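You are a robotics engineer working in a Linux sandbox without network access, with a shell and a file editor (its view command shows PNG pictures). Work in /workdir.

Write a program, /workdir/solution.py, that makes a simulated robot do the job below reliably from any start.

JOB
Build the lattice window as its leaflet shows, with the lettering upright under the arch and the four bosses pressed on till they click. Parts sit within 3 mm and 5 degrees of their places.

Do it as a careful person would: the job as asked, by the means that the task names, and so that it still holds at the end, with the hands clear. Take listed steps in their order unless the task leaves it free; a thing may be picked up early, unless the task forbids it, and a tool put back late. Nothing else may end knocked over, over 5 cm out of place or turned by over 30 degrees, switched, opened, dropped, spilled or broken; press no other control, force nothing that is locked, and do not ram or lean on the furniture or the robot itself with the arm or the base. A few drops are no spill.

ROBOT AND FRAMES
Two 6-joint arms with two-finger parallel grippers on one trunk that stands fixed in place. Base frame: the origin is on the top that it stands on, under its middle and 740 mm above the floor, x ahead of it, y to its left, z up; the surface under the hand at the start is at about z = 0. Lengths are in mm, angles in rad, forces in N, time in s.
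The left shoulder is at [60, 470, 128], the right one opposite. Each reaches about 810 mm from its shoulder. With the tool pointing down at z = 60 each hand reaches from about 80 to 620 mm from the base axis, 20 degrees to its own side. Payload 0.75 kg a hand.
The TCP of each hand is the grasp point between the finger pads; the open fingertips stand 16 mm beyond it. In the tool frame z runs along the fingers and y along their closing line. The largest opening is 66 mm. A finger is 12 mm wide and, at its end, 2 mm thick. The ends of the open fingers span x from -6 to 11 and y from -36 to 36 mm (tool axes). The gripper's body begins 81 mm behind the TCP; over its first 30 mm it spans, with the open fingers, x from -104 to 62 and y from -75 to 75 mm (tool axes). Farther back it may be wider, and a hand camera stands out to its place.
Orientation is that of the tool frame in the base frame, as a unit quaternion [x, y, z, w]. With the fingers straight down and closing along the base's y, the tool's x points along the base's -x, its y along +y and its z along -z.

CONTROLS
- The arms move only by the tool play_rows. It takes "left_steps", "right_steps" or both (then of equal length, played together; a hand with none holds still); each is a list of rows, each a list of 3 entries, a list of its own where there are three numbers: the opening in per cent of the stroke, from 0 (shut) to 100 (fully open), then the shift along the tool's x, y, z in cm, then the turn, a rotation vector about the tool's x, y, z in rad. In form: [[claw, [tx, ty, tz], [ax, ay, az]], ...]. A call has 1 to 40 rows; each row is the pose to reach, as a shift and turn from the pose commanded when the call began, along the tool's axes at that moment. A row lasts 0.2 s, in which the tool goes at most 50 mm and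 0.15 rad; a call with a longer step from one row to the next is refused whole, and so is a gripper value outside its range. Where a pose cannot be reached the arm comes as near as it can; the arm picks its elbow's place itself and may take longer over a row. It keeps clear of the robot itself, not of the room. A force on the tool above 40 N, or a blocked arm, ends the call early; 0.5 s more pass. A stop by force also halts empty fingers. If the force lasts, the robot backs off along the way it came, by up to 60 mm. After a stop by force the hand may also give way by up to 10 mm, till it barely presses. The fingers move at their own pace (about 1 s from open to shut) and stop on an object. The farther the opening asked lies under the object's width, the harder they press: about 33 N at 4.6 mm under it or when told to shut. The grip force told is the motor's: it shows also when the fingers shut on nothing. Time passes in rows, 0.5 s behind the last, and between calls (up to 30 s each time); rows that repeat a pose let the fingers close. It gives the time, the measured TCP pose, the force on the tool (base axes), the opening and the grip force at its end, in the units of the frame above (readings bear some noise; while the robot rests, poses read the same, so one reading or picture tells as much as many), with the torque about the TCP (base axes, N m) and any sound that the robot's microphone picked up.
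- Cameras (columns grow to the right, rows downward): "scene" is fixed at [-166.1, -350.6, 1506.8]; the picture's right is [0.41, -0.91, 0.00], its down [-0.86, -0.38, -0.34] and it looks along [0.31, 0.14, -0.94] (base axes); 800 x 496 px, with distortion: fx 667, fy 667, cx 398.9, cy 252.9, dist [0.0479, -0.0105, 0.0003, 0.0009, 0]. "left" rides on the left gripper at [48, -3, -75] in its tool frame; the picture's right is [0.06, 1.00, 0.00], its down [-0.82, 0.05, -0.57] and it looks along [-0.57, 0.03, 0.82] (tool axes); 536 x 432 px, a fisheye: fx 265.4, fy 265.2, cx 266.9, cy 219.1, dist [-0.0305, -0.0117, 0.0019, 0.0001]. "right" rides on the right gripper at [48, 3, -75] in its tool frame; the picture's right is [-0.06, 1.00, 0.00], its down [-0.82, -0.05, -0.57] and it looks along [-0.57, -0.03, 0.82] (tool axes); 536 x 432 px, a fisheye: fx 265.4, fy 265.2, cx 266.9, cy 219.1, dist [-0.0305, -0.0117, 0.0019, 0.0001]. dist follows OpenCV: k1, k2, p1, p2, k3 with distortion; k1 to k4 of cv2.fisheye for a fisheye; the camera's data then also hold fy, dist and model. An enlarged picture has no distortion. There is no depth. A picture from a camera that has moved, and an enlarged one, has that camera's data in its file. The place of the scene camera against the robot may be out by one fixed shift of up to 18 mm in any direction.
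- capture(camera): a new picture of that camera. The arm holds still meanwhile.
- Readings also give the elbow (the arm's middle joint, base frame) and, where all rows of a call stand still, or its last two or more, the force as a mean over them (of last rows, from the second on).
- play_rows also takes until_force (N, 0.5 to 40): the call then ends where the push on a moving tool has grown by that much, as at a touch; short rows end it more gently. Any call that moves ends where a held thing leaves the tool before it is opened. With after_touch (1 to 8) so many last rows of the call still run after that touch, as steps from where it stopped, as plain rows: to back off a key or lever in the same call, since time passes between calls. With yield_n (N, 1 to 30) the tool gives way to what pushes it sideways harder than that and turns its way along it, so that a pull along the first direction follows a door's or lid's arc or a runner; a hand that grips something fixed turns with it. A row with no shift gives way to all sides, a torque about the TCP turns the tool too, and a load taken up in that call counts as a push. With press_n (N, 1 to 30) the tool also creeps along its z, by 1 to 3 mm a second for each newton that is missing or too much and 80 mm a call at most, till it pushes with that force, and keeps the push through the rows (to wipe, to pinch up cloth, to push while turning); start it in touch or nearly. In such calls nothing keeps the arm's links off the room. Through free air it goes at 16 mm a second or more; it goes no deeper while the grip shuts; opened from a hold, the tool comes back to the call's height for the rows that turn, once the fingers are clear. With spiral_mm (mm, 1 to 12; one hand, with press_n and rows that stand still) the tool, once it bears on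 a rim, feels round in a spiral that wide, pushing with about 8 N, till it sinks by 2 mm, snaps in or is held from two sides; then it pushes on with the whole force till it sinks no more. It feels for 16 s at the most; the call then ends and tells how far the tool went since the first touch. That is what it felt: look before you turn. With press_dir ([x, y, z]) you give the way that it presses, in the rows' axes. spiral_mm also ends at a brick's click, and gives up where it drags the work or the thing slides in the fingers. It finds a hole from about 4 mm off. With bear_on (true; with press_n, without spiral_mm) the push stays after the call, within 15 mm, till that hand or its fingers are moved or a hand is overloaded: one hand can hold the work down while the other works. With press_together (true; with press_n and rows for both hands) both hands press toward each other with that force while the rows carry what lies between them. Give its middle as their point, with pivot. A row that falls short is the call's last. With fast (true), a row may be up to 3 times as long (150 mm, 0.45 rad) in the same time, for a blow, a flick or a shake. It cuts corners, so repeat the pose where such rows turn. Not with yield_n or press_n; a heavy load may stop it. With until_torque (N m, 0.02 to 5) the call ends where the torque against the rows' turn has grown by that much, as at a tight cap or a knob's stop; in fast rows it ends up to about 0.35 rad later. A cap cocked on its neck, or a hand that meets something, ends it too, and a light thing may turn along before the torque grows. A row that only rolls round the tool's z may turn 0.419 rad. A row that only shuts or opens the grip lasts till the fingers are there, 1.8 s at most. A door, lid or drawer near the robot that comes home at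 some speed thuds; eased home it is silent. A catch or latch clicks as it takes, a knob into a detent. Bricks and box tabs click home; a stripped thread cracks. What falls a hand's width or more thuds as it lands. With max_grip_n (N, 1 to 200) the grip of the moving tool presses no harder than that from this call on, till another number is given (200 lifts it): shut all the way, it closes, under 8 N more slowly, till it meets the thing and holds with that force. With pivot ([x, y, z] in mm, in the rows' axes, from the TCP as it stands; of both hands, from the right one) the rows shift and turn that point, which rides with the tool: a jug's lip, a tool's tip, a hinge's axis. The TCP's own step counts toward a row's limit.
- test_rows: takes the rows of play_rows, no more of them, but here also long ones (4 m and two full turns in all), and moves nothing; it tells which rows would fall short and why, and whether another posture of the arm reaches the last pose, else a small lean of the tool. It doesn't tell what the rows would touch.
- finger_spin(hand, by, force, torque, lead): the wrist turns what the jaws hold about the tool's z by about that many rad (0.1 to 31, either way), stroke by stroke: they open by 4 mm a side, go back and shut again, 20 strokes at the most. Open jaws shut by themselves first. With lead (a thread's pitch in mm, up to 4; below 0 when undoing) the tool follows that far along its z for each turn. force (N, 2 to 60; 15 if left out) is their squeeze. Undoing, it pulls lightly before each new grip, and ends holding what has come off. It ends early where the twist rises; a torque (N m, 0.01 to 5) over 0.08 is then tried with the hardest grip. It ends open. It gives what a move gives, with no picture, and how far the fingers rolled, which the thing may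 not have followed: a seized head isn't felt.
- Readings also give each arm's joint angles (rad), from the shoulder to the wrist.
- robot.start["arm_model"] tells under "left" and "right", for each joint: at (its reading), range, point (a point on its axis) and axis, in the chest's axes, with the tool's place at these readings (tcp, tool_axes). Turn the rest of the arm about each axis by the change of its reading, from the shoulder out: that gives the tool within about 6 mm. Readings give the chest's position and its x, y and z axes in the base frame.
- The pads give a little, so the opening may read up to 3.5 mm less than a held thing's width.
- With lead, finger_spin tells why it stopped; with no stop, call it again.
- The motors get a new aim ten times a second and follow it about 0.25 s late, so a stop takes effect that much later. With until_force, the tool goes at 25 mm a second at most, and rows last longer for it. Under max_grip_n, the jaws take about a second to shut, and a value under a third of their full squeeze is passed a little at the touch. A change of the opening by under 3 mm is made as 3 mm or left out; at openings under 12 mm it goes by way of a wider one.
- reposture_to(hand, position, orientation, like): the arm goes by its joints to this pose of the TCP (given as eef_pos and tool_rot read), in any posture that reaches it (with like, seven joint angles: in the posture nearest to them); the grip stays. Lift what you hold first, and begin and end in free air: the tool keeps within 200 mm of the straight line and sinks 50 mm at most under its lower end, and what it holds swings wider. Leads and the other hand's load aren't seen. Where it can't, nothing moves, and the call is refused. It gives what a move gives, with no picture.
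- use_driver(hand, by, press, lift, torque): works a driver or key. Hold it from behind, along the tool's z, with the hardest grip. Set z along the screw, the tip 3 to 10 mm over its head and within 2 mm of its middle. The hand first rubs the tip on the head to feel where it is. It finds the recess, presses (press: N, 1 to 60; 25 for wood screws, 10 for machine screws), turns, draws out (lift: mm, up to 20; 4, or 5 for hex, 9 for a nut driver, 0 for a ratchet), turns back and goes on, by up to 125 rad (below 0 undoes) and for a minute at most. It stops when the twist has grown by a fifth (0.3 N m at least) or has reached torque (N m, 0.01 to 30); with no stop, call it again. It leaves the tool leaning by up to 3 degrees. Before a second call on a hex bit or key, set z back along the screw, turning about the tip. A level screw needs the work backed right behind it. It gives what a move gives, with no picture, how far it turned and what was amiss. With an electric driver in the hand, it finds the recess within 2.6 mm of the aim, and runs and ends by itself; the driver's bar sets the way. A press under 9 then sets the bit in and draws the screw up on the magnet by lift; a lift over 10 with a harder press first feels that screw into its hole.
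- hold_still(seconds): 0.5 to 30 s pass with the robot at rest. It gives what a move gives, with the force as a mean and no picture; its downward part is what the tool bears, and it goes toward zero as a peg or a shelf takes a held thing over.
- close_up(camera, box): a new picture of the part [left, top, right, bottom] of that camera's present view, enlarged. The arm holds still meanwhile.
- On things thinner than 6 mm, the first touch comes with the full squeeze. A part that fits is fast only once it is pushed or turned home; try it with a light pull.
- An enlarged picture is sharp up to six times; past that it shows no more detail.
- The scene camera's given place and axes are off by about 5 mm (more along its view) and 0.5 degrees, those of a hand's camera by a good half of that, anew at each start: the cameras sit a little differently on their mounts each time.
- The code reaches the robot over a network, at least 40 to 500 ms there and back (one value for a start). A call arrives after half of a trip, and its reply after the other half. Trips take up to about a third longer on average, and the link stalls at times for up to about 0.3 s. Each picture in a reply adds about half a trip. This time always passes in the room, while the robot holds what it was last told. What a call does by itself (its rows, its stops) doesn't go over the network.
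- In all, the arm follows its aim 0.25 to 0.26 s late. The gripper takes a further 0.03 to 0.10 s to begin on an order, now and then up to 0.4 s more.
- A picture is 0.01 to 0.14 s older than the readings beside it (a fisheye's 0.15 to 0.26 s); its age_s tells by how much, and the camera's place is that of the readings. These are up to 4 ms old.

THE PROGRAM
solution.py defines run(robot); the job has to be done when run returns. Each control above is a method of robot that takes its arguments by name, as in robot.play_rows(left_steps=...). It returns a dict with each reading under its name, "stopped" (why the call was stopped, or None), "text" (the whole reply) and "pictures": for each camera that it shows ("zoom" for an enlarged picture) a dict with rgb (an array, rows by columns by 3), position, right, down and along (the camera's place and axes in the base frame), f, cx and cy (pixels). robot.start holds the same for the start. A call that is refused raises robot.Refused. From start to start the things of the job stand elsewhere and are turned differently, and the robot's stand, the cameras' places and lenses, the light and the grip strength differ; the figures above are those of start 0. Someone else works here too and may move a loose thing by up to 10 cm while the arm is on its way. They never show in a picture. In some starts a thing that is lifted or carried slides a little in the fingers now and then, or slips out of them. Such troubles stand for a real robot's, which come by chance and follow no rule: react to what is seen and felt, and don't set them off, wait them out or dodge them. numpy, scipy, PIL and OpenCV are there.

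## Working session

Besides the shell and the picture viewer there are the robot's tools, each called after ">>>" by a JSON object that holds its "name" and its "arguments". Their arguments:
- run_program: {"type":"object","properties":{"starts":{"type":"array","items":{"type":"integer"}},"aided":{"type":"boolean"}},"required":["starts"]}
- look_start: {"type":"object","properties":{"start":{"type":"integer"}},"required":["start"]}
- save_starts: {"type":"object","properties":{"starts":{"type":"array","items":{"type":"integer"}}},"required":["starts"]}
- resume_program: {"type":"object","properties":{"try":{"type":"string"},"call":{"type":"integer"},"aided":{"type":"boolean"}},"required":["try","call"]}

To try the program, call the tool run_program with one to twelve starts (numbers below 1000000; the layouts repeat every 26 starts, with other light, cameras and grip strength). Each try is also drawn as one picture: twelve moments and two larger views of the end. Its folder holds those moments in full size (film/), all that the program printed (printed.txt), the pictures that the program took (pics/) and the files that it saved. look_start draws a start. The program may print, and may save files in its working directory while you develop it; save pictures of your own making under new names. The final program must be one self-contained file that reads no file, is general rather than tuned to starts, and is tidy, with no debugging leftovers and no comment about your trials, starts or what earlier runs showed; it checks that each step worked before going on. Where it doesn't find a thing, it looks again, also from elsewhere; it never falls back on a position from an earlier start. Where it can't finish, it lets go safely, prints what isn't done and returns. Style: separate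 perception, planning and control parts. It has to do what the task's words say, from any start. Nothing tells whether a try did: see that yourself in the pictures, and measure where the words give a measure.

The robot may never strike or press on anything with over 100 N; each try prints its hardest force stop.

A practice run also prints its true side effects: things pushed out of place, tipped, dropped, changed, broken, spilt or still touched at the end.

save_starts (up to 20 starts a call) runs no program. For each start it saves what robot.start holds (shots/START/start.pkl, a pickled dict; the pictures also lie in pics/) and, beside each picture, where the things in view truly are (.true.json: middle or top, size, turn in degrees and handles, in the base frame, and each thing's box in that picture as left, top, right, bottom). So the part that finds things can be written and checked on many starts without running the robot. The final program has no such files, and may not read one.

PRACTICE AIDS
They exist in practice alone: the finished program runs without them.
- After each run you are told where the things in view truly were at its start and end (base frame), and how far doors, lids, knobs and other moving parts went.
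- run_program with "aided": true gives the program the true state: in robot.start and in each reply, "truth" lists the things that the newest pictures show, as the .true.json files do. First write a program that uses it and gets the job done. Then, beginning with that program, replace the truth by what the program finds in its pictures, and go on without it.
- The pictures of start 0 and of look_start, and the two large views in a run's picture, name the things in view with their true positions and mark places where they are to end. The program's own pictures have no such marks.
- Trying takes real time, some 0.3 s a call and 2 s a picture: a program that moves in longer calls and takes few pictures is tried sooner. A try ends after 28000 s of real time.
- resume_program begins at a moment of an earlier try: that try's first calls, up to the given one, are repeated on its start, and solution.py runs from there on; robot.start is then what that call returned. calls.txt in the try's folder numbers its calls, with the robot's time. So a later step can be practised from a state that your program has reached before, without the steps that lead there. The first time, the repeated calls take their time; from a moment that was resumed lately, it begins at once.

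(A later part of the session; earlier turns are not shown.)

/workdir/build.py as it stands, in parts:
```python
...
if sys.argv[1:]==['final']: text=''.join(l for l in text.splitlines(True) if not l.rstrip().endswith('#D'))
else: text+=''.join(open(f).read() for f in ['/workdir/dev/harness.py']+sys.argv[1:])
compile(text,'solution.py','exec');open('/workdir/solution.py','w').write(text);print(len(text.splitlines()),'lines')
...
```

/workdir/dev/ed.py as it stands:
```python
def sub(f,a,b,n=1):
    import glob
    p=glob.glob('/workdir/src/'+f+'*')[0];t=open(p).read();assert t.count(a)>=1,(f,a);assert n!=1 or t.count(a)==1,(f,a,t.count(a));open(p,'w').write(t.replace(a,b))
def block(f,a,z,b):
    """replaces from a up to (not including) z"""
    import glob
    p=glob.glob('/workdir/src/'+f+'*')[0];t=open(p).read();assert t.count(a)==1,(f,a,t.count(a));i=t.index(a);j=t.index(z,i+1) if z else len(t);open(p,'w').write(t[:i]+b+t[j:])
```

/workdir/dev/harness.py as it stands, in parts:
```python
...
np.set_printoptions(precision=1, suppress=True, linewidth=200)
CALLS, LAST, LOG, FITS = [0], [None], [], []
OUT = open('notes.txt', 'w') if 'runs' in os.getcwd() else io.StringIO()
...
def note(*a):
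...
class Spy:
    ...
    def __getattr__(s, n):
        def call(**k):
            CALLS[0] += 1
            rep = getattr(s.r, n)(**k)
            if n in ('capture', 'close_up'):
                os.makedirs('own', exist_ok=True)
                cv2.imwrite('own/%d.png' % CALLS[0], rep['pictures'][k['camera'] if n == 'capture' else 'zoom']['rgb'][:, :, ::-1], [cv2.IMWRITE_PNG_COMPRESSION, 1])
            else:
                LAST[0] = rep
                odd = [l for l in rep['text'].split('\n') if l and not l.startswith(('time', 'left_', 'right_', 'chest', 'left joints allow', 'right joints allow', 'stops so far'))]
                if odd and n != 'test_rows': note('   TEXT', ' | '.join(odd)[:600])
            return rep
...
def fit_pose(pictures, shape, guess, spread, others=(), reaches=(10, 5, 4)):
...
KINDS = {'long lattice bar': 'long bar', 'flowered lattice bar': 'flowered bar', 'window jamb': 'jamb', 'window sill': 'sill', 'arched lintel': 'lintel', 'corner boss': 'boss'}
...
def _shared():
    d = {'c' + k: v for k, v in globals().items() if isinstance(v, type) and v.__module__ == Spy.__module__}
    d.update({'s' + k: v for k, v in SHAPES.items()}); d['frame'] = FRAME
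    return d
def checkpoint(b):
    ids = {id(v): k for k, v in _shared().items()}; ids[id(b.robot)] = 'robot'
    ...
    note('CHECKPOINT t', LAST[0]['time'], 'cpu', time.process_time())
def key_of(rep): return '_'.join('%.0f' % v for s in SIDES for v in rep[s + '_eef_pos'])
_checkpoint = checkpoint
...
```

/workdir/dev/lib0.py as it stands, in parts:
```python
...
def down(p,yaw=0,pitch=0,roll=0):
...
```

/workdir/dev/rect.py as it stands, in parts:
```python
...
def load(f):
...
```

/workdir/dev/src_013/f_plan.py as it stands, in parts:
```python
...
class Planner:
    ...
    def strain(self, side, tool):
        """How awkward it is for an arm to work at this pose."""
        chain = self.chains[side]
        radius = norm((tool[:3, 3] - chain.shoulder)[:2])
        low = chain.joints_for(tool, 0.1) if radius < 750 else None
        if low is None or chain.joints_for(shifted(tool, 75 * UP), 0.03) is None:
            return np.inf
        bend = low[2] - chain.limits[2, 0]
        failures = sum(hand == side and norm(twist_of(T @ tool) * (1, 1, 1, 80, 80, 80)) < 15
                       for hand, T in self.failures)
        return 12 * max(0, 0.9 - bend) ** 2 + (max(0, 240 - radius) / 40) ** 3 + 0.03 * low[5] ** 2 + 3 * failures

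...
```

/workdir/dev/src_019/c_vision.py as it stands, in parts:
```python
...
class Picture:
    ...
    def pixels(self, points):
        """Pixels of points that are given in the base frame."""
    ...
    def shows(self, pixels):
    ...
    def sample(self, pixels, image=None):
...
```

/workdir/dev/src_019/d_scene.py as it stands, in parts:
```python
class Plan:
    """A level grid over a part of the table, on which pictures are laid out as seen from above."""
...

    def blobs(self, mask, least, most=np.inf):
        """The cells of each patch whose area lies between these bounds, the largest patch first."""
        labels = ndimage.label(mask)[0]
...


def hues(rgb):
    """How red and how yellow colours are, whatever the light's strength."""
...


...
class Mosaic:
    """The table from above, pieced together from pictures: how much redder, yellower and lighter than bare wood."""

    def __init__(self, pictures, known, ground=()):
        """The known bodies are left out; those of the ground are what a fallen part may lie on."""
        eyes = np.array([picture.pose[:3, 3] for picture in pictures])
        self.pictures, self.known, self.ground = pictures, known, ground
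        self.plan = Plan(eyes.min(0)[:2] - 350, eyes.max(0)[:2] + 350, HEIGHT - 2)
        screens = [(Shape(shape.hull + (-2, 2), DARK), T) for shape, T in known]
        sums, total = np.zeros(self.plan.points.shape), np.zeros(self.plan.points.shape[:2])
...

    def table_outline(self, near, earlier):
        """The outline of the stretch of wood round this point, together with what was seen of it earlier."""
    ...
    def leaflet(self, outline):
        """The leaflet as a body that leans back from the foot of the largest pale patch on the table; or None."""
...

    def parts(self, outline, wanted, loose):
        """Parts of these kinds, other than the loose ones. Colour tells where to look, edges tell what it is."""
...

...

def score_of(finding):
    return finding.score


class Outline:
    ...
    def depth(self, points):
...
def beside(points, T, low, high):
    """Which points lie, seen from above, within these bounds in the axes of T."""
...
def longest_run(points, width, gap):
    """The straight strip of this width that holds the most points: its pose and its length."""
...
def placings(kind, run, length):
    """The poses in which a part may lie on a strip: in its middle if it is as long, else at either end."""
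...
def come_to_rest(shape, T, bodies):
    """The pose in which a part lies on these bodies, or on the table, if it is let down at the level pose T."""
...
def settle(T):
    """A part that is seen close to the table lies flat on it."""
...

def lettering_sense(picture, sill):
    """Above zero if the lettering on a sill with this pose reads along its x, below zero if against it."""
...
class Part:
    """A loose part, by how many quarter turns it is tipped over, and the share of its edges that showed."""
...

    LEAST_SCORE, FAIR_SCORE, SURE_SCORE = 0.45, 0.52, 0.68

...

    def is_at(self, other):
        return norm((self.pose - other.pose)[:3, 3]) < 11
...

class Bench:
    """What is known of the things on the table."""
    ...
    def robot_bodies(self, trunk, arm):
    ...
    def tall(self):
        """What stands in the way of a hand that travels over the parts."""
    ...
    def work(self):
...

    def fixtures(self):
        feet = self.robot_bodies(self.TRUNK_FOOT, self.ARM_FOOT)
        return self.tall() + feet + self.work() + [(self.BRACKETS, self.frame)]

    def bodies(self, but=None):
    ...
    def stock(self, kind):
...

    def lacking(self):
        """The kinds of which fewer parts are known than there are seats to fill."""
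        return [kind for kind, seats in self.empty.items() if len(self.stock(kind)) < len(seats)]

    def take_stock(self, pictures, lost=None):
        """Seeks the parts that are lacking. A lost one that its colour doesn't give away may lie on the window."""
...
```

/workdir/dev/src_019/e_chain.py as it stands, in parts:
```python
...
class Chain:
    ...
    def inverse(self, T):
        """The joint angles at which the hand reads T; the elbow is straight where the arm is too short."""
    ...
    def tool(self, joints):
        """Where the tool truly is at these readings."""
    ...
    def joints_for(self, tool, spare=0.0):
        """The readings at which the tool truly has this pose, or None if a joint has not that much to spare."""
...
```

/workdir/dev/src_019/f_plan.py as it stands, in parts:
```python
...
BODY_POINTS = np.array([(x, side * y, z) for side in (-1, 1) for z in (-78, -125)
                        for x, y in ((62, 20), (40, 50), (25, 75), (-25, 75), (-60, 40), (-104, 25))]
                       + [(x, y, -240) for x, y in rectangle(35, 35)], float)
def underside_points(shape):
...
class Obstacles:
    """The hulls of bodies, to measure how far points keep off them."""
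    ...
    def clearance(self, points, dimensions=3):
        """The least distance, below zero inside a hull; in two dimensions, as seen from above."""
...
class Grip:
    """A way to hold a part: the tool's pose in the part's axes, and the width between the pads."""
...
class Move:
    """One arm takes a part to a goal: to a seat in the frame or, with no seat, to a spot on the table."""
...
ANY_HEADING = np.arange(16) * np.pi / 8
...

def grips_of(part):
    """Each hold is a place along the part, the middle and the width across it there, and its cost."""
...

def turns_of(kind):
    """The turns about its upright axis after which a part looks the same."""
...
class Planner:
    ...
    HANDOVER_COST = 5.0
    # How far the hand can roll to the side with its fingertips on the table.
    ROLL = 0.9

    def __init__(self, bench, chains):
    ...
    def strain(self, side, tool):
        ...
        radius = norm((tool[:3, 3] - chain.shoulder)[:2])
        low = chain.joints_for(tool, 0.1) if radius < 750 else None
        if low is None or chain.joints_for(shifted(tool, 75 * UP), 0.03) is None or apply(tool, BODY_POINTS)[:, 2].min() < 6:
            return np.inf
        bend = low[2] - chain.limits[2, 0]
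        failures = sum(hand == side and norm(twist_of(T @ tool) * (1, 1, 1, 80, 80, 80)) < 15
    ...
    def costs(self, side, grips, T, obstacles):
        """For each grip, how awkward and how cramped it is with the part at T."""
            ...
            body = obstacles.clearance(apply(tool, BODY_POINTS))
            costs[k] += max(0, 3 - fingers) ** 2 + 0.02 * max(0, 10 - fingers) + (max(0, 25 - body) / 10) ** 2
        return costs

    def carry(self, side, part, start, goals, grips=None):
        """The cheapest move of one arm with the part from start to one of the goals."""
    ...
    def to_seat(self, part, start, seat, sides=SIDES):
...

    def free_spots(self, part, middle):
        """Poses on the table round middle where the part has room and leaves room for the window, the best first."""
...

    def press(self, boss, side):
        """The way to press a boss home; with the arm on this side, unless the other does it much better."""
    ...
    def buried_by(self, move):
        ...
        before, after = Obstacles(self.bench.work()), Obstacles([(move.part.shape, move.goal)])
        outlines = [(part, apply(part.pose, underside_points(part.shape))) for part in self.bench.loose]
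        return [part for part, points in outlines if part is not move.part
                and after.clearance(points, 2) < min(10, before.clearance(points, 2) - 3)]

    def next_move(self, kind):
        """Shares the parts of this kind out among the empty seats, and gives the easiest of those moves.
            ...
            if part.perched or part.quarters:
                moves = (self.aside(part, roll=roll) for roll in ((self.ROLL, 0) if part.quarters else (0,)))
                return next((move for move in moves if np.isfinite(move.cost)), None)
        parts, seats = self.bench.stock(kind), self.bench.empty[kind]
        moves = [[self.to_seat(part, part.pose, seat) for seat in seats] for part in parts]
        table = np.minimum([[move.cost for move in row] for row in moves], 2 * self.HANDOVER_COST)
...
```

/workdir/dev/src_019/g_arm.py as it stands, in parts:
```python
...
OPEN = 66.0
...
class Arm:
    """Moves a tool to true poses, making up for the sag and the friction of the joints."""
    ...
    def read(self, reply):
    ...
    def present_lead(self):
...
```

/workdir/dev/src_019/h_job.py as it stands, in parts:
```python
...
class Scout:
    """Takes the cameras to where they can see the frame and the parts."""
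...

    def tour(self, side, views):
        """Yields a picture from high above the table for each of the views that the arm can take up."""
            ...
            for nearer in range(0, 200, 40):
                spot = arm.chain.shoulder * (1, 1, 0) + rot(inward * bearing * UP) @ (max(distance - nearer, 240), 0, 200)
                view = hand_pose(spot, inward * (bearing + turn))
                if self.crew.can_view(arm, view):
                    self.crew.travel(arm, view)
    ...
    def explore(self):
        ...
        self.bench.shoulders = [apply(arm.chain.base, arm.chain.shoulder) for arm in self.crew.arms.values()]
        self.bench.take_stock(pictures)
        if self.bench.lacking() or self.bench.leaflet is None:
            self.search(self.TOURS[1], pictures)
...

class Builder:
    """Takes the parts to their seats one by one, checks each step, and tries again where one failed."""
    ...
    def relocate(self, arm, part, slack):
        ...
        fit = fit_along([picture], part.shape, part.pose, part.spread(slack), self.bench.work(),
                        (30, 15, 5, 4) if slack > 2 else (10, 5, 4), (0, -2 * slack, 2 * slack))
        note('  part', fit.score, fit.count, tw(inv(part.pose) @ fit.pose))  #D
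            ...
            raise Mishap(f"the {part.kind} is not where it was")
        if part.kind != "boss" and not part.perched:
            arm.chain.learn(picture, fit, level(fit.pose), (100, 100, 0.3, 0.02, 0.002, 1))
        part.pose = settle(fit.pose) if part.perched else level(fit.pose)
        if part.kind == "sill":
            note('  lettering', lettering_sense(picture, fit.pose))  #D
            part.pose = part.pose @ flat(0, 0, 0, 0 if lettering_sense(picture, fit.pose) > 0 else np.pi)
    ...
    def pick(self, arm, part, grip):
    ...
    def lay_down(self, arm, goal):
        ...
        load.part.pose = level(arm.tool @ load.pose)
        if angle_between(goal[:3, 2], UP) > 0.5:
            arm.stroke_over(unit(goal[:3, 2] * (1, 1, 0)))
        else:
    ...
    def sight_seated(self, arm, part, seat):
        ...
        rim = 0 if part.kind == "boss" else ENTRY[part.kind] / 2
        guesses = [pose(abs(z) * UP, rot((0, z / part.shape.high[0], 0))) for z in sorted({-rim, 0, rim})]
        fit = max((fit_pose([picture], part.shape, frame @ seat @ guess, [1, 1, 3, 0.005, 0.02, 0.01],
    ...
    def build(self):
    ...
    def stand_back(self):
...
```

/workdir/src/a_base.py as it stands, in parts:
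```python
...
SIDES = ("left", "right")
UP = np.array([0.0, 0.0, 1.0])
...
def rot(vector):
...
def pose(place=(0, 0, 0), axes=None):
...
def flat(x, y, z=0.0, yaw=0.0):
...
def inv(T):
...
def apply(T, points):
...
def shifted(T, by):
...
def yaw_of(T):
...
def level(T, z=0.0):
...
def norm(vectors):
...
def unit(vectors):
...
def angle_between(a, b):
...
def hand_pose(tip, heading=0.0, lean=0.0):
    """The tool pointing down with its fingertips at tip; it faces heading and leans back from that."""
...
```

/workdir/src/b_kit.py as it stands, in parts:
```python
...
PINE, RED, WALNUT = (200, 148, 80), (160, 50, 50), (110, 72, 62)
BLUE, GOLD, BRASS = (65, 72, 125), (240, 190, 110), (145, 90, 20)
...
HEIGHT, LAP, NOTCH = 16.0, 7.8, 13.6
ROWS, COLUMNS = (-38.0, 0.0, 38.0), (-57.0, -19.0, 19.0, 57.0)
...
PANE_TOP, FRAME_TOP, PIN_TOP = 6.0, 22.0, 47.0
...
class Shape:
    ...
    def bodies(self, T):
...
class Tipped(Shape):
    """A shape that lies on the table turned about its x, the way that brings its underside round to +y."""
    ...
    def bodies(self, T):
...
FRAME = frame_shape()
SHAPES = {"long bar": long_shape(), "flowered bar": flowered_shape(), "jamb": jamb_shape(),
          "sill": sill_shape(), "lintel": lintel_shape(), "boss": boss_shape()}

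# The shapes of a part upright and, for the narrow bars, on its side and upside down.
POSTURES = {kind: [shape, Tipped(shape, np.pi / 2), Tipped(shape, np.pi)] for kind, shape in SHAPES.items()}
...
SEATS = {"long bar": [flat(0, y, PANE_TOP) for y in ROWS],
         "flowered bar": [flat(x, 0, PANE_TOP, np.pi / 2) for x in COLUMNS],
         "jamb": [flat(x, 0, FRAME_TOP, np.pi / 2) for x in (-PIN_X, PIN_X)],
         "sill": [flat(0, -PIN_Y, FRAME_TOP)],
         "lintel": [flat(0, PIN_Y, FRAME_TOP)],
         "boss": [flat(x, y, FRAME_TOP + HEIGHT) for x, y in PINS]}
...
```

View /workdir/runs/019_start33/film/00_0s.png

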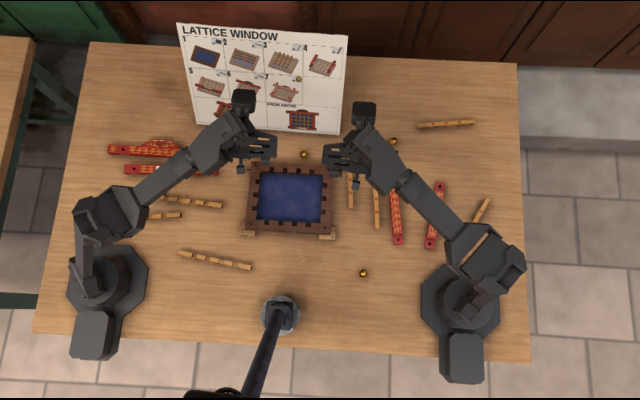

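```bash
cd /workdir && cat > dev/p1.py <<'E'
exec(open('/workdir/dev/ed.py').read())
# ---- kit
sub('b_kit', '''# The shapes of a part upright and, for the narrow bars, on its side and upside down.''',
 '''KINDS_BY_COLOUR = {RED: ("jamb", "sill", "lintel"), BRASS: ("boss",), PINE: ("long bar", "flowered bar")}

# The shapes of a part upright, on its side and upside down. A boss then leans on its dome and its rim.''')
# ---- scene
block('d_scene', '    def blobs(self, mask', 'def hues(rgb)', '''    def blobs(self, mask, least, most=np.inf, bridges=False):
        """The cells of each patch whose area lies between these bounds, the largest patch first."""
        labels = ndimage.label(mask | bridges)[0] * mask
        areas = np.bincount(labels.ravel()) * self.CELL ** 2
        return [self.points[labels == k] for k in np.argsort(-areas) if k and least <= areas[k] <= most]


''')
sub('d_scene', '''    def __init__(self, pictures, known, ground=()):
        """The known bodies are left out; those of the ground are what a fallen part may lie on."""
        eyes = np.array([picture.pose[:3, 3] for picture in pictures])
        self.pictures, self.known, self.ground = pictures, known, ground
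''', '''    def __init__(self, pictures, left_out):
        eyes = np.array([picture.pose[:3, 3] for picture in pictures])
''')
sub('d_scene', 'for shape, T in known]', 'for shape, T in left_out]')
block('d_scene', '    def parts(self, outline, wanted, loose):', 'def score_of(finding)', '''    def patches(self, colour, outline):
        """The patches on the table that have the colour of a part. What wasn't seen doesn't cut them in two."""
        if colour == RED:
            mask = ndimage.binary_closing(self.red > 0.35, iterations=2)
            holes = ndimage.binary_fill_holes(mask) & ~mask
            mask |= holes & ~ndimage.binary_opening(holes, np.ones((12, 12)))
        elif colour == BRASS:
            mask = ndimage.gaussian_filter(self.yellow, 2) > 0.23
        else:
            mask = ndimage.gaussian_filter(np.maximum(self.yellow, -0.05), 1) > 0.06
        mask = ndimage.binary_opening(mask & (outline.depth(self.plan.points) > 0), iterations=2)
        bridges = ndimage.binary_dilation(mask, iterations=8, mask=ndimage.binary_dilation(~self.seen, iterations=2))
        return self.plan.blobs(mask, Survey.LEAST_AREA[colour], bridges=bridges)


class Survey:
    """Tells by their edges which parts lie in patches of their colour."""

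    LEAST_AREA = {RED: 1300, BRASS: 150, PINE: 700}
    WIDTH = {RED: 26, BRASS: 24, PINE: 16}

    def __init__(self, pictures, fixtures, known, ground):
        """The known parts aren't sought again. The ground is what fallen parts may lie on; None if nothing fell."""
        self.pictures, self.fixtures, self.known, self.ground = pictures, fixtures, list(known), ground

    def parts(self, patch, colour, kinds):
        width = self.WIDTH[colour]
        for _ in range(5):
            for part in self.known:
                patch = patch[~beside(patch, level(part.pose), part.shape.low - 5, part.shape.high + 5)]
            if len(patch) * Plan.CELL ** 2 < self.LEAST_AREA[colour]:
                return
            run, length = longest_run(patch, width, gap=40)
            best = self.identify([Part(kind, T) for kind in kinds for T in placings(kind, run, length)], length)
            note('  blob', best.kind, best.quarters, best.score, best.pose[:3, 3], length)  #D
            if best.score > Part.FAIR_SCORE:
                self.known.append(best)
                yield best
            else:
                patch = patch[~beside(patch, run, (-length / 2, -width), (length / 2, width))]

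    def identify(self, guesses, length):
        """The new part that fits best near these guesses, on a strip of this length."""
        def merit(part):
            too_short = 2 * part.shape.high[0] < length - 18
            return part.score - 0.08 * too_short - 0.02 * bool(part.quarters) - 0.02 * part.perched

        def best_of(trials):
            fits = [part for part in map(self.examine, trials) if not any(map(part.is_at, self.known))]
            return max(fits + [best], key=merit)

        best = guesses[0]
        best = best_of(guesses if self.ground is None else (way for guess in guesses for way in self.landings(guess)))
        return best_of(replace(best, pose=best.pose @ flat(x, 0)) for x in best.shifts(12))

    def landings(self, guess):
        """The ways in which a part may lie after a fall: on any of its sides, and on top of other things."""
        eye = self.best_pictures(guess)[-1].pose[:3, 3]
        for quarters, shape in enumerate(POSTURES[guess.kind]):
            count = (1, 8, 8)[quarters] if guess.kind == "boss" else (1, 2, 1)[quarters]
            for turn in range(count):
                T = rest = guess.pose @ flat(0, 0, 0, 2 * np.pi * turn / count)
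                yield Part(guess.kind, T, quarters)
                for _ in range(2):
                    towards_eye = (eye - T[:3, 3]) * (1, 1, 0) * rest[2, 3] / (eye[2] - HEIGHT)
                    rest = come_to_rest(shape, shifted(T, towards_eye), self.ground)
                if rest[2, 3] > 3:
                    yield Part(guess.kind, rest, quarters)

    def best_pictures(self, part):
        def quality(picture):
            rays = picture.pose[:3, 3] - points
            return (picture.shows(picture.pixels(points)) * unit(rays)[:, 2] ** 2 / np.maximum(norm(rays), 210)).sum()

        points = part.footprint()
        return sorted(self.pictures, key=quality)[-2:]

    def examine(self, guess):
        """Fits a part to the two pictures that show its place best. What they miss or differ in lowers its score."""
        pictures, fits = self.best_pictures(guess), []
        for picture in pictures:
            reaches = (max(round(10 * picture.focal[0] / norm((picture.pose - guess.pose)[:3, 3])), 10), 7, 4)
            fits.append(fit_pose([picture], guess.shape, guess.pose, guess.spread(3.5), self.fixtures, reaches))
            if guess.kind == "boss" and guess.quarters == 2:
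                fits[-1].score += 0.06 if shows_plain_ring(picture, fits[-1].pose @ guess.shape.place) else -0.1
        score = np.average([fit.score for fit in fits], weights=[fit.count + 1e-6 for fit in fits])
        share = np.any([picture.shows(picture.pixels(guess.footprint())) for picture in pictures], axis=0).mean()
        discord = max(0, norm((fits[0].pose - fits[-1].pose)[:2, 3]) - 4) / 80
        return replace(guess, pose=settle(fits[-1].pose), score=score * min(1, share + 0.15) - min(discord, 0.1))


''')
sub('d_scene', '''def lettering_sense(picture, sill):''', '''def shows_plain_ring(picture, boss):
    """Whether there is an even face round the hole of a boss with this pose, unlike the glints on its top."""
    ring = np.array([[(radius * np.cos(a), radius * np.sin(a), 0) for a in np.arange(25) / 4] for radius in (6, 9)])
    return np.log(picture.sample(picture.pixels(apply(boss, ring)), picture.rgb)[..., 1] + 10).std() < 0.18


def lettering_sense(picture, sill):''')
sub('d_scene', 'LEAST_SCORE, FAIR_SCORE, SURE_SCORE = 0.45, 0.52, 0.68', 'LEAST_SCORE, FAIR_SCORE = 0.45, 0.52')
block('d_scene', '    def is_at(self, other):', 'class Bench:', '''    def footprint(self):
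        return apply(self.pose, underside_points(self.shape))

    def is_at(self, other):
        """Whether the two are one and the same, but for a shift along it."""
        offset = inv(other.pose) @ self.pose
        if other.kind == "boss":
            return norm(offset[:3, 3]) < 13
        return abs(offset[0, 0]) > 0.98 and (abs(offset[:3, 3]) < (80, 8, 11)).all()

    def shifts(self, by):
        """Shifts along it that are worth a try. The notches of a bar look much the same one pitch further on."""
        return (0, -by, by) + ((ROWS[0], ROWS[-1]) if "bar" in self.kind and by > 10 else ())

    def spread(self, slack):
        """How far its pose may be off, if its place on the table is known to within slack."""
        turn = slack / (15 if self.kind == "boss" and self.quarters else 170)
        if self.perched:
            return [slack, slack, 2.5, 0.05, 0.02, turn]
        return [slack, slack, np.clip(slack / 3, 1.2, 2), 0.004, 0.004, turn]


''')
sub('d_scene', '''    def lacking(self):
        """The kinds of which fewer parts are known than there are seats to fill."""
        return [kind for kind, seats in self.empty.items() if len(self.stock(kind)) < len(seats)]
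''', '''    def lacks(self, kinds):
        """Whether fewer parts of one of these kinds are known than there are seats to fill."""
        return any(len(self.stock(kind)) < len(self.empty[kind]) for kind in kinds)
''')
block('d_scene', '    def take_stock(self', None, '''    def take_stock(self, pictures, after_mishap):
        """Seeks the parts that are lacking, and gives those found. After a mishap they may lie on the window."""
        if self.leaflet is None:
            mosaic = Mosaic(pictures, self.fixtures())
            self.outline = mosaic.table_outline(self.frame[:3, 3], self.outline)
            self.leaflet = mosaic.leaflet(self.outline)
        ground = [body for body in self.bodies() if body[0].high[2] <= PIN_TOP] if after_mishap else None
        before = len(self.loose)
        for colour, kinds in KINDS_BY_COLOUR.items():
            if not self.lacks(kinds):
                continue
            seated = [Part(kind, T) for shape, T in self.work() for kind in kinds if shape is SHAPES[kind]]
            known = seated + [part for part in self.loose if part.kind in kinds or not after_mishap]
            window = [(part.shape, part.pose) for part in seated] if after_mishap else self.work()
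            patches = Mosaic(pictures, self.surroundings() + window).patches(colour, self.outline)
            survey, wanted = Survey(pictures, self.fixtures(), known, ground), [k for k in kinds if self.empty[k]]
            found = [part for patch in patches for part in survey.parts(patch, colour, wanted)]
            for part in sorted(found, key=score_of, reverse=True):
                if self.lacks([part.kind]):
                    self.loose.append(part)
        return self.loose[before:]


''')
sub('d_scene', '''    def fixtures(self):
        feet = self.robot_bodies(self.TRUNK_FOOT, self.ARM_FOOT)
        return self.tall() + feet + self.work() + [(self.BRACKETS, self.frame)]
''', '''    def surroundings(self):
        return self.tall() + self.robot_bodies(self.TRUNK_FOOT, self.ARM_FOOT) + [(self.BRACKETS, self.frame)]

    def fixtures(self):
        return self.surroundings() + self.work()
''')
# ---- plan
block('f_plan', 'def grips_of(part):', 'def turns_of(kind)', '''# The places along each kind of part at which the fingers may take it, and what each costs.
HOLDS = {"long bar": {0: 0, 38: 1.5, 76: 7}, "flowered bar": {19: 0, 55: 3}, "jamb": {0: 0, 25: 1, 50: 4},
         "sill": {0: 0, 25: 1, 50: 4}, "lintel": {0: 0, 63: 5}, "boss": {0: 0}}


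def section(shape, x):
    """The middle and the width of a shape across its length, at this place along it."""
    (body, T), = shape.bodies(np.eye(4))
    across = [apply(T, corner)[1] for box in body.boxes if box[0, 0] < x < box[0, 1]
              for corner in itertools.product(*box)]
    return (min(across) + max(across)) / 2, np.ptp(across) + 0.3


def grips_of(part):
    headings, above = (ANY_HEADING, 3.2) if part.kind == "boss" else ((0, np.pi), 4.5)
    grips = []
    for along, cost in HOLDS[part.kind].items():
        for x in sorted({-along, along}):
            y, width = section(part.shape, x)
            grips += [Grip(hand_pose((x, y, above + 4 * lean), heading, lean), width, cost + 15 * lean ** 2)
                      for heading in headings for lean in (0, 0.15, 0.28, 0.4)]
    if part.kind == "boss" and part.quarters:
        middle = apply(part.shape.place, 4.5 * UP)
        grips = [replace(grip, cost=grip.cost + 3 + 30 * grip.tool[1, 1] ** 2 / part.quarters ** 2) for grip in grips]
        grips += [Grip(hand_pose(middle, -np.pi / 2, -lean) @ pose(4 * UP), 22, lean) for lean in (0.1, 0.4, 0.7)]
    return grips


def stances_of(part, roll):
    """The poses of a part over a spot, when it is rolled back this far towards upright and touches the table."""
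    shape = part.shape
    rolled = Tipped(shape.upright, shape.angle - roll).place @ inv(shape.place) if roll else np.eye(4)
    return [turn @ rolled for turn in turns_of(part.kind)]


''')
sub('f_plan', '''    # How far the hand can roll to the side with its fingertips on the table.
    ROLL = 0.9
''', '''    HOPELESS = 25.0
    # How far a part can be rolled with the fingertips on the table: over a finger, or a boss between the two.
    ROLLS, BOSS_ROLLS = (0.9, 0), (1.7, 1.11, 0)
''')
sub('f_plan', '''            costs[k] += max(0, 3 - fingers) ** 2 + 0.02 * max(0, 10 - fingers) + (max(0, 25 - body) / 10) ** 2
''', '''            costs[k] += max(0, 3 - fingers) ** 2 + 0.02 * max(0, 10 - fingers) + (max(0, 25 - body) / 9) ** 4
''')
sub('f_plan', '''        if low is None or chain.joints_for(shifted(tool, 75 * UP), 0.03) is None or apply(tool, BODY_POINTS)[:, 2].min() < 6:
            return np.inf
''', '''        if low is None or chain.joints_for(shifted(tool, 75 * UP), 0.03) is None:
            return np.inf
''')
sub('f_plan', '''if radius < 750 else None''', '''if radius < 750 and apply(tool, BODY_POINTS)[:, 2].min() > 5 else None''')
block('f_plan', '    def free_spots(self', '    def press(self', '''    def free_spots(self, part, places):
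        """Yields the poses at these places where the part has room and leaves room for the window, with their cost."""
        window = [(SHAPES[kind], self.bench.frame @ SEATS[kind][0]) for kind in ("sill", "lintel")]
        obstacles = Obstacles(self.bench.bodies(but=part) + (window if part.kind == "boss" else []))
        points, spots = underside_points(part.shape), []
        yaws = [0] if part.kind == "boss" else np.pi / 2 + np.array([0, -0.3, 0.3, -0.7, 0.7, np.pi / 2])
        halves = (0, np.pi) if len(turns_of(part.kind)) == 1 else (0,)
        for (x, y, detour), yaw, half in itertools.product(places, yaws, halves):
            T = flat(x, y, 0, yaw + half)
            room = min(obstacles.clearance(apply(T, points), 2), self.bench.outline.depth(apply(T, points)).min() - 15)
            room -= 18 * bool(part.quarters)
            if room > 7:
                spots.append(((max(0, 25 - room) / 10) ** 2, detour, T))
        spots.sort(key=lambda spot: spot[0] + spot[1])
        return [(cost, T) for cost, _, T in spots]

    def handover(self, part, seat):
        """The move that lays the part where the other arm can take it on to its seat."""
        middle, best = np.mean(self.bench.shoulders, 0), Move(np.inf)
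        places = [(middle[0] + 90 + x, middle[1] + y, abs(y) / 40 + max(x / 500, -1 - x / 20))
                  for x in range(-80, 261, 10) for y in range(-120, 121, 20)]
        for k, (cost, spot) in enumerate(self.free_spots(part, places)[:120]):
            if k >= 12 and best.cost < self.HANDOVER_COST + k / 5:
                break
            for giver, taker in (SIDES, SIDES[::-1]):
                first = self.carry(giver, part, part.pose, [spot @ turn for turn in turns_of(part.kind)])
                if first.cost < best.cost:
                    total = self.HANDOVER_COST + cost + first.cost + self.to_seat(part, spot, seat, [taker]).cost
                    best = min(best, replace(first, cost=total), key=cost_of)
        return best

    def aside(self, part, sides=SIDES, grips=None, roll=0.0):
        """The move that lays the part on a free spot nearby or, with a roll, sets it on its edge there."""
        stances, best = stances_of(part, roll), Move(np.inf)
        for side in sides:
            if self.carry(side, part, part.pose, [part.pose], grips).grip is None:
                continue
            ring = [self.chains[side].shoulder + rot(bearing * UP) @ (radius, 0, 0)
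                    for radius in range(260, 501, 40) for bearing in np.arange(-2, 2, 45 / radius)]
            spots = self.free_spots(part, [(x, y, norm((x, y) - part.pose[:2, 3]) / 150) for x, y, _ in ring])
            for k, (cost, spot) in enumerate(spots[:200]):
                if best.cost < k / 10:
                    break
                move = self.carry(side, part, part.pose, [spot @ stance for stance in stances], grips)
                best = min(best, replace(move, cost=move.cost + cost), key=cost_of)
        return best

    def put_right(self, part):
        """The move that takes a fallen part to the bare table, and rolls it towards upright if it can."""
        rolls = self.BOSS_ROLLS if part.kind == "boss" else self.ROLLS
        for roll in (roll for roll in rolls if roll <= part.quarters * np.pi / 2):
            move = self.aside(part, roll=roll)
            if move.cost < self.HOPELESS / 2:
                break
        return move

''')
sub('f_plan', '''        outlines = [(part, apply(part.pose, underside_points(part.shape))) for part in self.bench.loose]
        return [part for part, points in outlines if part is not move.part
                and after.clearance(points, 2) < min(10, before.clearance(points, 2) - 3)]
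''', '''        return [part for part in self.bench.loose if part is not move.part
                and after.clearance(part.footprint(), 2) < min(10, before.clearance(part.footprint(), 2) - 3)]
''')
sub('f_plan', '''                moves = (self.aside(part, roll=roll) for roll in ((self.ROLL, 0) if part.quarters else (0,)))
                return next((move for move in moves if np.isfinite(move.cost)), None)
''', '''                move = self.put_right(part)
                if move.grip is not None:
                    return move
''')
sub('f_plan', '''        parts, seats = self.bench.stock(kind), self.bench.empty[kind]
''', '''        parts, seats = [part for part in self.bench.stock(kind) if not part.quarters], self.bench.empty[kind]
        if not parts:
            return None
''')
sub('f_plan', '"""Yields the poses at these places', '"""The poses at these places')
# ---- job
sub('h_job', 'def tour(self, side, views):', 'def tour(self, side, views, height=200):')
sub('h_job', '''                spot = arm.chain.shoulder * (1, 1, 0) + rot(inward * bearing * UP) @ (max(distance - nearer, 240), 0, 200)
                view = hand_pose(spot, inward * (bearing + turn))
''', '''                spot = rot(inward * bearing * UP) @ (max(distance - nearer, 240), 0, height)
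                view = hand_pose(arm.chain.shoulder * (1, 1, 0) + spot, inward * (bearing + turn))
''')
block('h_job', '''        self.bench.take_stock(pictures)
        if self.bench.lacking()''', 'class Builder', '''        self.bench.take_stock(pictures, after_mishap=False)
        if self.bench.lacks(SHAPES) or self.bench.leaflet is None:
            pictures += [picture for side in SIDES for picture in self.tour(side, self.TOURS[1])]
            self.bench.take_stock(pictures, after_mishap=False)

    def search(self):
        """Looks over the whole table for the parts that are lacking."""
        pictures = [picture for side in SIDES for picture in self.tour(side, sum(self.TOURS, ()))]
        for part in self.bench.take_stock(pictures, after_mishap=True):
            self.look_closer(part, pictures)

    def views_of(self, part, turns, height):
        arm = min(self.crew.arms.values(), key=lambda arm: norm(part.pose[:3, 3] - arm.chain.shoulder))
        x, y, _ = part.pose[:3, 3] - arm.chain.shoulder
        bearing = -np.sign(arm.chain.shoulder[1]) * np.arctan2(y, x)
        return list(self.tour(arm.side, [(bearing, min(np.hypot(x, y), 530), turn) for turn in turns], height))

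    def look_closer(self, part, pictures):
        pictures = pictures + self.views_of(part, (1.3, 0, -1.3), 100 + part.pose[2, 3])
        self.bench.loose.remove(part)
        self.bench.take_stock(pictures, after_mishap=True)

    def look_for(self, part):
        """Forgets where a part was believed to lie, and finds it anew round that place."""
        self.bench.loose.remove(part)
        pictures = self.views_of(part, (-1.3, 0, 1.3), 200)
        for found in self.bench.take_stock(pictures, after_mishap=True) if pictures else ():
            self.look_closer(found, pictures)


''')
sub('h_job', '''(10, 5, 4), (0, -2 * slack, 2 * slack))''', '''(10, 5, 4), part.shifts(2 * slack))''')
sub('h_job', '''        if part.kind != "boss" and not part.perched:''', '''        if part.kind != "boss" and not part.perched and not part.quarters:''')
sub('h_job', '''        if part.kind == "sill":
''', '''        if part.kind == "sill" and not part.quarters:
''')
sub('h_job', '''        if angle_between(goal[:3, 2], UP) > 0.5:
''', '''        if load.part.kind != "boss" and angle_between(goal[:3, 2], UP) > 0.5:
''')
block('h_job', '''        guesses = [pose(abs(z) * UP''', '''        note(' SEATED\'''', '''        guesses = [pose(abs(z) * UP, rot((0, z / part.shape.high[0], 0))) for z in sorted({0, -rim, rim}, key=abs)]
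        spread = [1, 1, 0.7 if rim else 3, 0.005, 0.004, 0.01]
        fit = first_unless_beaten([fit_pose([picture], part.shape, frame @ seat @ guess, spread,
                                            self.bench.assembly.bodies(frame), (15, 8, 4, 4)) for guess in guesses])
''')
sub('c_vision', '''    fits = [fit_pose(pictures, shape, guess @ flat(shift, 0), spread, others, reaches) for shift in shifts]
    return max(fits, key=lambda fit: fit.score + (0.02 if fit is fits[0] else 0))
''', '''    return first_unless_beaten([fit_pose(pictures, shape, guess @ flat(x, 0), spread, others, reaches) for x in shifts])


def first_unless_beaten(fits, margin=0.02):
    return max(fits, key=lambda fit: fit.score + (margin if fit is fits[0] else 0))
''')
sub('h_job', '''        fit = fits[1] if fits[1].score > fits[0].score + 0.03 else fits[0]
''', '''        fit = first_unless_beaten(fits, 0.03)
''')
sub('h_job', '''        self.pick(arm, move.part, move.grip)
        if move.seat is None:''', '''        fallen = move.part.quarters or move.part.perched
        self.pick(arm, move.part, move.grip)
        if move.seat is None:''')
sub('h_job', '''        if move.part.quarters:
            self.scout.look_for''', '''        if fallen and move.seat is None:
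            self.scout.look_for''')
sub('h_job', '''            if kind in self.bench.lacking():
                self.scout.search(sum(Scout.TOURS, ()))
            move = self.planner.next_move(kind) if self.bench.stock(kind) else None
''', '''            if self.bench.lacks([kind]):
                self.scout.search()
            move = self.planner.next_move(kind)
''')
E
python3 dev/p1.py && cat > dev/drop.py <<'E'


# ---- deliberate drops, to test the recovery (development only) ----
DROP = dict(rng=None, load=None, left=-1, chance=0.55, last=None)
_send2 = Arm.send
def send2(s, c):
    if DROP['rng'] is None: DROP['rng'] = np.random.default_rng(int(abs(s.joints[0]) * 1e6) + SEED)
    rng = DROP['rng']
    if s.load and s.load is not DROP['load']:
        p = s.load.part
        DROP['load'] = s.load
        ok = not (p.quarters or p.perched) and rng.random() < CHANCE[p.kind] * (0.5 if DROP['last'] else 1)
        DROP['left'] = rng.choice([0, 1, 2, 3], p=[.1, .25, .55, .1]) if ok else -1
        if not (p.quarters or p.perched): DROP['last'] = ok
    if s.load:
        DROP['left'] -= 1
        if DROP['left'] == -1:
            k = int(rng.integers(min(3, len(c)), len(c) + 1))
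            rows = s.rows(c[:k])
            for r in rows[s.side + '_steps'][-3:]: r[0] = float(min(100, 100 * (s.width + 8) / OPEN))
            s.robot.play_rows(**rows); s.command = c[k - 1]; s.aim = s.chain.inverse(s.command) - s.present_lead()
            note('DROP', s.load.part.kind, k, len(c))
            for _ in range(2): _send2(s, [s.command] * 4)
            note('STILL HELD')
            return _send2(s, c[k - 1:])
    return _send2(s, c)
Arm.send = send2
SEED = 0
CHANCE = {'long bar': .5, 'flowered bar': .6, 'jamb': .6, 'sill': .7, 'lintel': .7, 'boss': .8}
E
python3 - <<'E'
p='/workdir/dev/harness.py';t=open(p).read()
t=t.replace("""                os.makedirs('own', exist_ok=True)
""","""                os.makedirs('own', exist_ok=True); TRUTH.append((CALLS[0], rep.get('truth')))
""").replace("CALLS, LAST, LOG, FITS = [0], [None], [], []","CALLS, LAST, LOG, FITS, TRUTH = [0], [None], [], [], []")
t=t.replace("d['frame'] = FRAME\n","d['frame'] = FRAME\n    d.update({'p%s%d' % (k, i): s for k, v in POSTURES.items() for i, s in enumerate(v) if i})\n")
t=t.replace("def key_of(rep)","""_take = Bench.take_stock
def take(s, pictures, after_mishap):
    if 'runs' in os.getcwd():
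        ids = {id(v): k for k, v in _shared().items()}
        class P(pickle.Pickler):
            def persistent_id(s, o): return ids.get(id(o))
        calls = [p.call for p in pictures]
        truth = {(t['name'], tuple(t['centre'])): t for c, ts in TRUTH if c in calls for t in ts or () if t['name'] in KINDS}
        with open('own/stock%d.pkl' % CALLS[0], 'wb') as f: P(f).dump((s, [(p.call, p.meta, p.pose, p.masked) for p in pictures], after_mishap, list(truth.values())))
        if after_mishap:
            have = [p.pose for p in s.loose] + [T for _, T in s.work()[1:]]
            for t in truth.values():
                if min(norm(T[:3, 3] + 8 * UP - t['centre']) for T in have or [np.eye(4)]) > (16 if 'lintel' in t['name'] else 9): note('  TRUE', t['name'], t['centre'], t['yaw'], t.get('size'))
    found = _take(s, pictures, after_mishap)
    if after_mishap: note('  FOUND', [(p.kind, p.quarters, round(float(p.score), 2), p.pose[:3, 3].round().tolist(), round(np.degrees(yaw_of(p.pose)))) for p in found])
    return found
Bench.take_stock = take
def key_of(rep)""")
open(p,'w').write(t)
E
python3 build.py dev/drop.py; cd dev; python3 t6.py 0 7 10; cat ../shots/0/pics/000_scene.true.json | head -c 900
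```

```text
2104 lines
0 16 9s loR1 loL2 loL3(o38,l0.15) flR0 flR0 flR0 flR0 jaR0 jaR0 siL2 liL>5 liR0 boR0 boR0 boR0 boR1
7 19 22s loL0 loL0 loL2 flR0 flR0 flR0 flR2 jaR0 jaR>5 jaL0 siL0 boR>1 liL1 boR0 boR0 boR>5 boL0 boR>5 boL0
10 18 18s loL0 loL0 loL0 flR0 flR0 flR0 flR2 jaR0 jaR>5 jaL0 siL1 liL1 boR0 boR0 boR>5 boL0 boR>5 boL0
{"time_s": 0.0, "things": [{"name": "long lattice bar", "centre": [141.0, 124.0, 8.0], "size": [202.0, 12.0, 16.0], "yaw": 99.0, "tilt": 0, "foot_top_z": [0.0, 16.0], "box": [229, 266, 313, 292]}, {"name": "long lattice bar", "centre": [235.0, 265.0, 8.0], "size": [202.0, 12.0, 16.0], "yaw": -63.0, "tilt": 0, "foot_top_z": [0.0, 16.0], "box": [193, 217, 279, 229]}, {"name": "long lattice bar", "centre": [315.0, 143.0, 8.0], "size": [202.0, 12.0, 16.0], "yaw": 90.0, "tilt": 0, "foot_top_z": [0.0, 16.0], "box": [259, 195, 336, 231]}, {"name": "flowered lattice bar", "centre": [265.0, -320.0, 8.0], "size": [164.0, 12.0, 16.0], "yaw": 12.0, "tilt": 0, "foot_top_z": [0.0, 16.0], "box": [457, 271, 475, 340]}, {"name": "flowered lattice bar", "centre": [123.0, -134.0, 8.0], "size": [164.0, 12.0, 16.0], "yaw": 155.0, "tilt": 0, "foot_top_z": [0.0, 16.0], "box": [338, 303, 396, 354]}, {"name": "f
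```

```bash
cd /workdir && sed -i "s/t\['yaw'\], t.get('size'))/t['yaw'], 'tilt', t.get('tilt'))/" dev/harness.py && cat > dev/r2.py <<'E'


def resumed(b):
    try:
        b.scout.look_for(b.bench.stock('boss')[0])
        b.build()
    finally: b.stand_back()
E
python3 build.py dev/r2.py; grep hold_still runs/019_start36/calls.txt | tail -9 | cut -c1-80
```

```text
2082 lines
820 1532.1 s hold_still
840 1575.6 s hold_still
868 1617.7 s hold_still
894 1655.5 s hold_still
916 1684.2 s hold_still
938 1712.5 s hold_still
960 1741.5 s hold_still
1035 1858.4 s hold_still
1052 1908.7 s hold_still
```

>>> {"name": "resume_program", "arguments": {"try": "019_start36", "call": 840, "aided": true}}

```text
start 36: the program ran to its end; ended at 2451 s after 224 calls; force stops 0; side effects: none; picture: runs/020_start36/film.png
truly, at the start (base frame, mm): long lattice bar middle [327.0, 361.0, 8.0], turned -90.0 degrees; long lattice bar middle [90.0, 176.0, 8.0], turned 90.0 degrees; long lattice bar middle [148.0, 144.0, 8.0], turned -95.0 degrees; flowered lattice bar middle [147.0, -173.0, 8.0], turned 15.0 degrees; flowered lattice bar middle [333.0, -195.0, 8.0], turned -7.0 degrees; flowered lattice bar middle [288.0, -281.0, 8.0], turned 18.0 degrees; flowered lattice bar middle [577.0, -353.0, 8.0], turned 127.0 degrees; window jamb middle [336.0, -379.0, 8.0], turned -3.0 degrees; window jamb middle [281.0, -436.0, 8.0], turned -4.0 degrees; window sill middle [247.0, 404.0, 8.0], turned 86.0 degrees; arched lintel middle [398.0, 362.0, 8.0], turned -98.0 degrees; corner boss middle [464.0, -153.0, 8.0], turned 99.0 degrees; corner boss middle [355.0, -499.0, 8.0], turned 32.0 degrees; corner boss middle [321.0, -555.0, 8.0], turned 92.0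 degrees; corner boss middle [444.0, -267.0, 8.0], turned -106.0 degrees; window frame middle [320.0, 0.0, 24.0], turned -90.0 degrees
truly, at the end (base frame, mm): long lattice bar middle [281.0, 0.0, 14.0], turned -90.0 degrees; long lattice bar middle [357.0, -1.0, 14.0], turned 90.0 degrees; long lattice bar middle [319.0, 0.0, 14.0], turned -90.0 degrees; flowered lattice bar middle [320.0, 57.0, 14.0], turned 180.0 degrees; flowered lattice bar middle [319.0, -19.0, 14.0], turned 0.0 degrees; flowered lattice bar middle [319.0, -58.0, 14.0], turned 0.0 degrees; flowered lattice bar middle [319.0, 19.0, 14.0], turned 180.0 degrees; window jamb middle [319.0, -104.0, 30.0], turned 0.0 degrees; window jamb middle [320.0, 102.0, 30.0], turned -180.0 degrees; window sill middle [235.0, -1.0, 30.0], turned -90.0 degrees; arched lintel middle [415.0, 0.0, 30.0], turned -90.0 degrees; corner boss middle [236.0, 103.0, 47.0], turned 134.0 degrees; corner boss middle [235.0, -103.0, 47.0], turned 116.0 degrees; corner boss middle [403.0, -104.0, 47.0], turned 157.0 degrees; corner boss middle [404.0, 102.0, 47.0], turned 19.0 degrees
Trying again, since the boss slipped out of the fingers.
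```

```bash
cd /workdir
grep -v "appr\|press \| frame\|hover\|peck" runs/020_start36/notes.txt | cut -c1-190 | head -80
```

```text
846   TRUE corner boss [235.0, -103.0, 47.0] 116.00 tilt 0
846   TRUE corner boss [394.0, -162.0, 8.0] 141.00 tilt 153
846   blob boss 2 0.78 [ 400.4 -158.1 0. ] 24.79
846   FOUND [('boss', 2, 0.78, [400.0, -158.0, 0.0], -154)]
852   TRUE corner boss [235.0, -103.0, 47.0] 116.00 tilt 0
852   TRUE corner boss [394.0, -162.0, 8.0] 141.00 tilt 153
852   blob boss 2 0.78 [ 400.5 -158. 0. ] 24.04
852   FOUND [('boss', 2, 0.78, [400.0, -158.0, 0.0], -148)]
853 CHECKPOINT t 1605.70 cpu 5.36
853 MOVE boss right 4.61 seat None from [ 400.5 -158. ] to [ 475.1 -271.7] grip 0.00 0.15
855   part 0.68 107.00 [ -0.3 0.2 -0.1 0.4 0. -172.2]
856 CHECKPOINT t 1642.90 cpu 38.42
856 MOVE boss right 4.26 seat None from [ 400.8 -158.1] to [ 313. -186.5] grip 0.00 0.00
858   part 0.68 107.00 [ 0.3 0. -0.9 -0.4 -0. 246.8]
859 CHECKPOINT t 1674.00 cpu 66.08
859 MOVE boss right 5.44 seat None from [ 400.6 -158.2] to [ 475.1 -271.7] grip 0.00 0.28
861   part 0.71 106.00 [ -0.4 -0.1 -0.3 -0.2 0. -234.2]
862 CHECKPOINT t 1707.80 cpu 121.70
862 MOVE boss right 4.40 seat None from [ 400.9 -157.9] to [ 313. -186.5] grip 0.00 0.00
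864   part 0.69 106.00 [ -0. -0.1 -0.6 -0. -0. 120.7]
865 CHECKPOINT t 1741.70 cpu 170.00
865 MOVE boss right 4.59 seat None from [ 400.9 -157.8] to [ 475.1 -271.7] grip 0.00 0.15
867   part 0.70 107.00 [ -0.1 0.3 -0.7 0.8 0. -226.3]
868 CHECKPOINT t 1775.20 cpu 212.10
868 MOVE boss right 4.25 seat None from [ 401.1 -158. ] to [ 313. -186.5] grip 0.00 0.00
870   part 0.67 107.00 [ 0.4 -0.3 -0.7 -0.5 -0.1 263.2]
871 CHECKPOINT t 1809.00 cpu 245.58
871 MOVE boss right 4.62 seat None from [ 400.6 -157.8] to [ 475.1 -271.7] grip 0.00 0.15
873   part 0.68 107.00 [ 0.1 0.4 -0.4 0.7 0. -185.7]
874 CHECKPOINT t 1842.80 cpu 275.81
874 MOVE boss right 4.26 seat None from [ 400.7 -158.2] to [ 313. -186.5] grip 0.00 0.00
876   part 0.69 106.00 [ -0.1 -0. -0.7 0. -0. 173.7]
877 CHECKPOINT t 1876.30 cpu 305.90
877 MOVE boss right 4.60 seat None from [ 400.8 -158.2] to [ 475.1 -271.7] grip 0.00 0.15
879   part 0.69 107.00 [ 0. 0. 0. 0.4 0. -187.2]
880 CHECKPOINT t 1909.90 cpu 338.73
880 MOVE boss right 4.25 seat None from [ 400.8 -158.2] to [ 313. -186.5] grip 0.00 0.00
882   part 0.66 107.00 [ 0.1 -0.4 -0.7 -0.4 -0. 220.9]
883 CHECKPOINT t 1943.50 cpu 372.06
883 MOVE boss right 4.79 seat None from [ 400.6 -157.9] to [ 475.1 -271.7] grip 0.00 0.15
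885   part 0.67 107.00 [ -0.4 0.3 -0.8 0.6 0. -195.1]
886 CHECKPOINT t 1977.20 cpu 409.56
886 MOVE boss right 4.28 seat None from [ 401. -157.9] to [ 313. -186.5] grip 0.00 0.00
888   part 0.68 107.00 [ 0.2 -0.3 -1.1 0. -0. 147.2]
889 CHECKPOINT t 2008.40 cpu 437.38
889 MOVE boss right 4.60 seat None from [ 400.7 -157.7] to [ 475.1 -271.7] grip 0.00 0.15
891   part 0.65 107.00 [ 0.2 0.7 0.5 0.6 0. -188.1]
892 CHECKPOINT t 2042.00 cpu 472.94
892 MOVE boss right 4.25 seat None from [ 400.9 -158.4] to [ 313. -186.5] grip 0.00 0.00
894   part 0.67 107.00 [ 0.1 -0.6 -0.8 -0.3 -0. 180.2]
895 CHECKPOINT t 2075.50 cpu 510.76
895 MOVE boss right 4.60 seat None from [ 400.6 -157.9] to [ 475.1 -271.7] grip 0.00 0.15
897   part 0.71 108.00 [ -1.1 0.7 -0.2 0.1 0. -541.5]
898 CHECKPOINT t 2107.10 cpu 538.93
898 MOVE boss right 4.03 seat None from [ 402. -157.9] to [ 464.1 -372.9] grip -0.00 0.10
900   part 0.70 107.00 [ 1.2 0. -0.8 -0.3 -0.1 544.5]
901 CHECKPOINT t 2119.60 cpu 547.79
901 MOVE boss right 4.60 seat None from [ 400.8 -157.9] to [ 475.1 -271.7] grip 0.00 0.15
903   part 0.68 108.00 [ -0.1 0.3 -0.2 0.7 0. -117.2]
905   part 0.65 105.00 [ -0.2 -0. -0.5 -0.4 -0.5 165.2]
906   at grip [ -0.5 0.9 -0.4 27.3 -1.6 162.8]
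907   width 23.30 [ -0.6 0.7 -0.4 28.7 -3. 162.6]
909   held 0.69 0.69 79.00 [ -0.3 0.5 -0.4 -2. -11.2 3.9]
912   held 0.64 0.64 78.00 [ 0.2 -0.2 -0.4 4.4 -9.6 3.4]
923   TRUE corner boss [235.0, -103.0, 47.0] 116.00 tilt 0
923   TRUE corner boss [469.0, -273.0, 8.0] 73.00 tilt 153
923   blob boss 2 0.91 [ 473.4 -269.9 0. ] 18.71
923   FOUND [('boss', 2, 0.91, [473.0, -270.0, 0.0], 145)]
929   TRUE corner boss [235.0, -103.0, 47.0] 116.00 tilt 0
929   TRUE corner boss [469.0, -273.0, 8.0] 73.00 tilt 153
929   blob boss 2 0.92 [ 473.6 -270. 0. ] 19.62
929   FOUND [('boss', 2, 0.92, [474.0, -270.0, 0.0], 150)]
930 CHECKPOINT t 2201.80 cpu 579.52
930 MOVE boss right 0.35 seat None from [ 473.6 -270. ] to [ 428.8 -279.1] grip -0.00 0.10
932   part 0.85 106.00 [ -0.2 0.3 1. -0.3 0. -26.4]
934   part 0.86 103.00 [ -0.1 0.2 1. 1.4 0.1 -26.4]
935   at grip [ -0.9 1.1 -0.3 4.6 -3.1 -27.1]
936   width 21.10 [ -0.4 0.4 0.4 7.3 0.5 -25.2]
938   held 0.73 0.73 70.00 [ 0. 0.1 1.3 -11.9 0.3 -1.1]
941   held 0.59 0.58 76.00 [ 0. -0.5 -1.1 -10.9 1.8 1.2]
```

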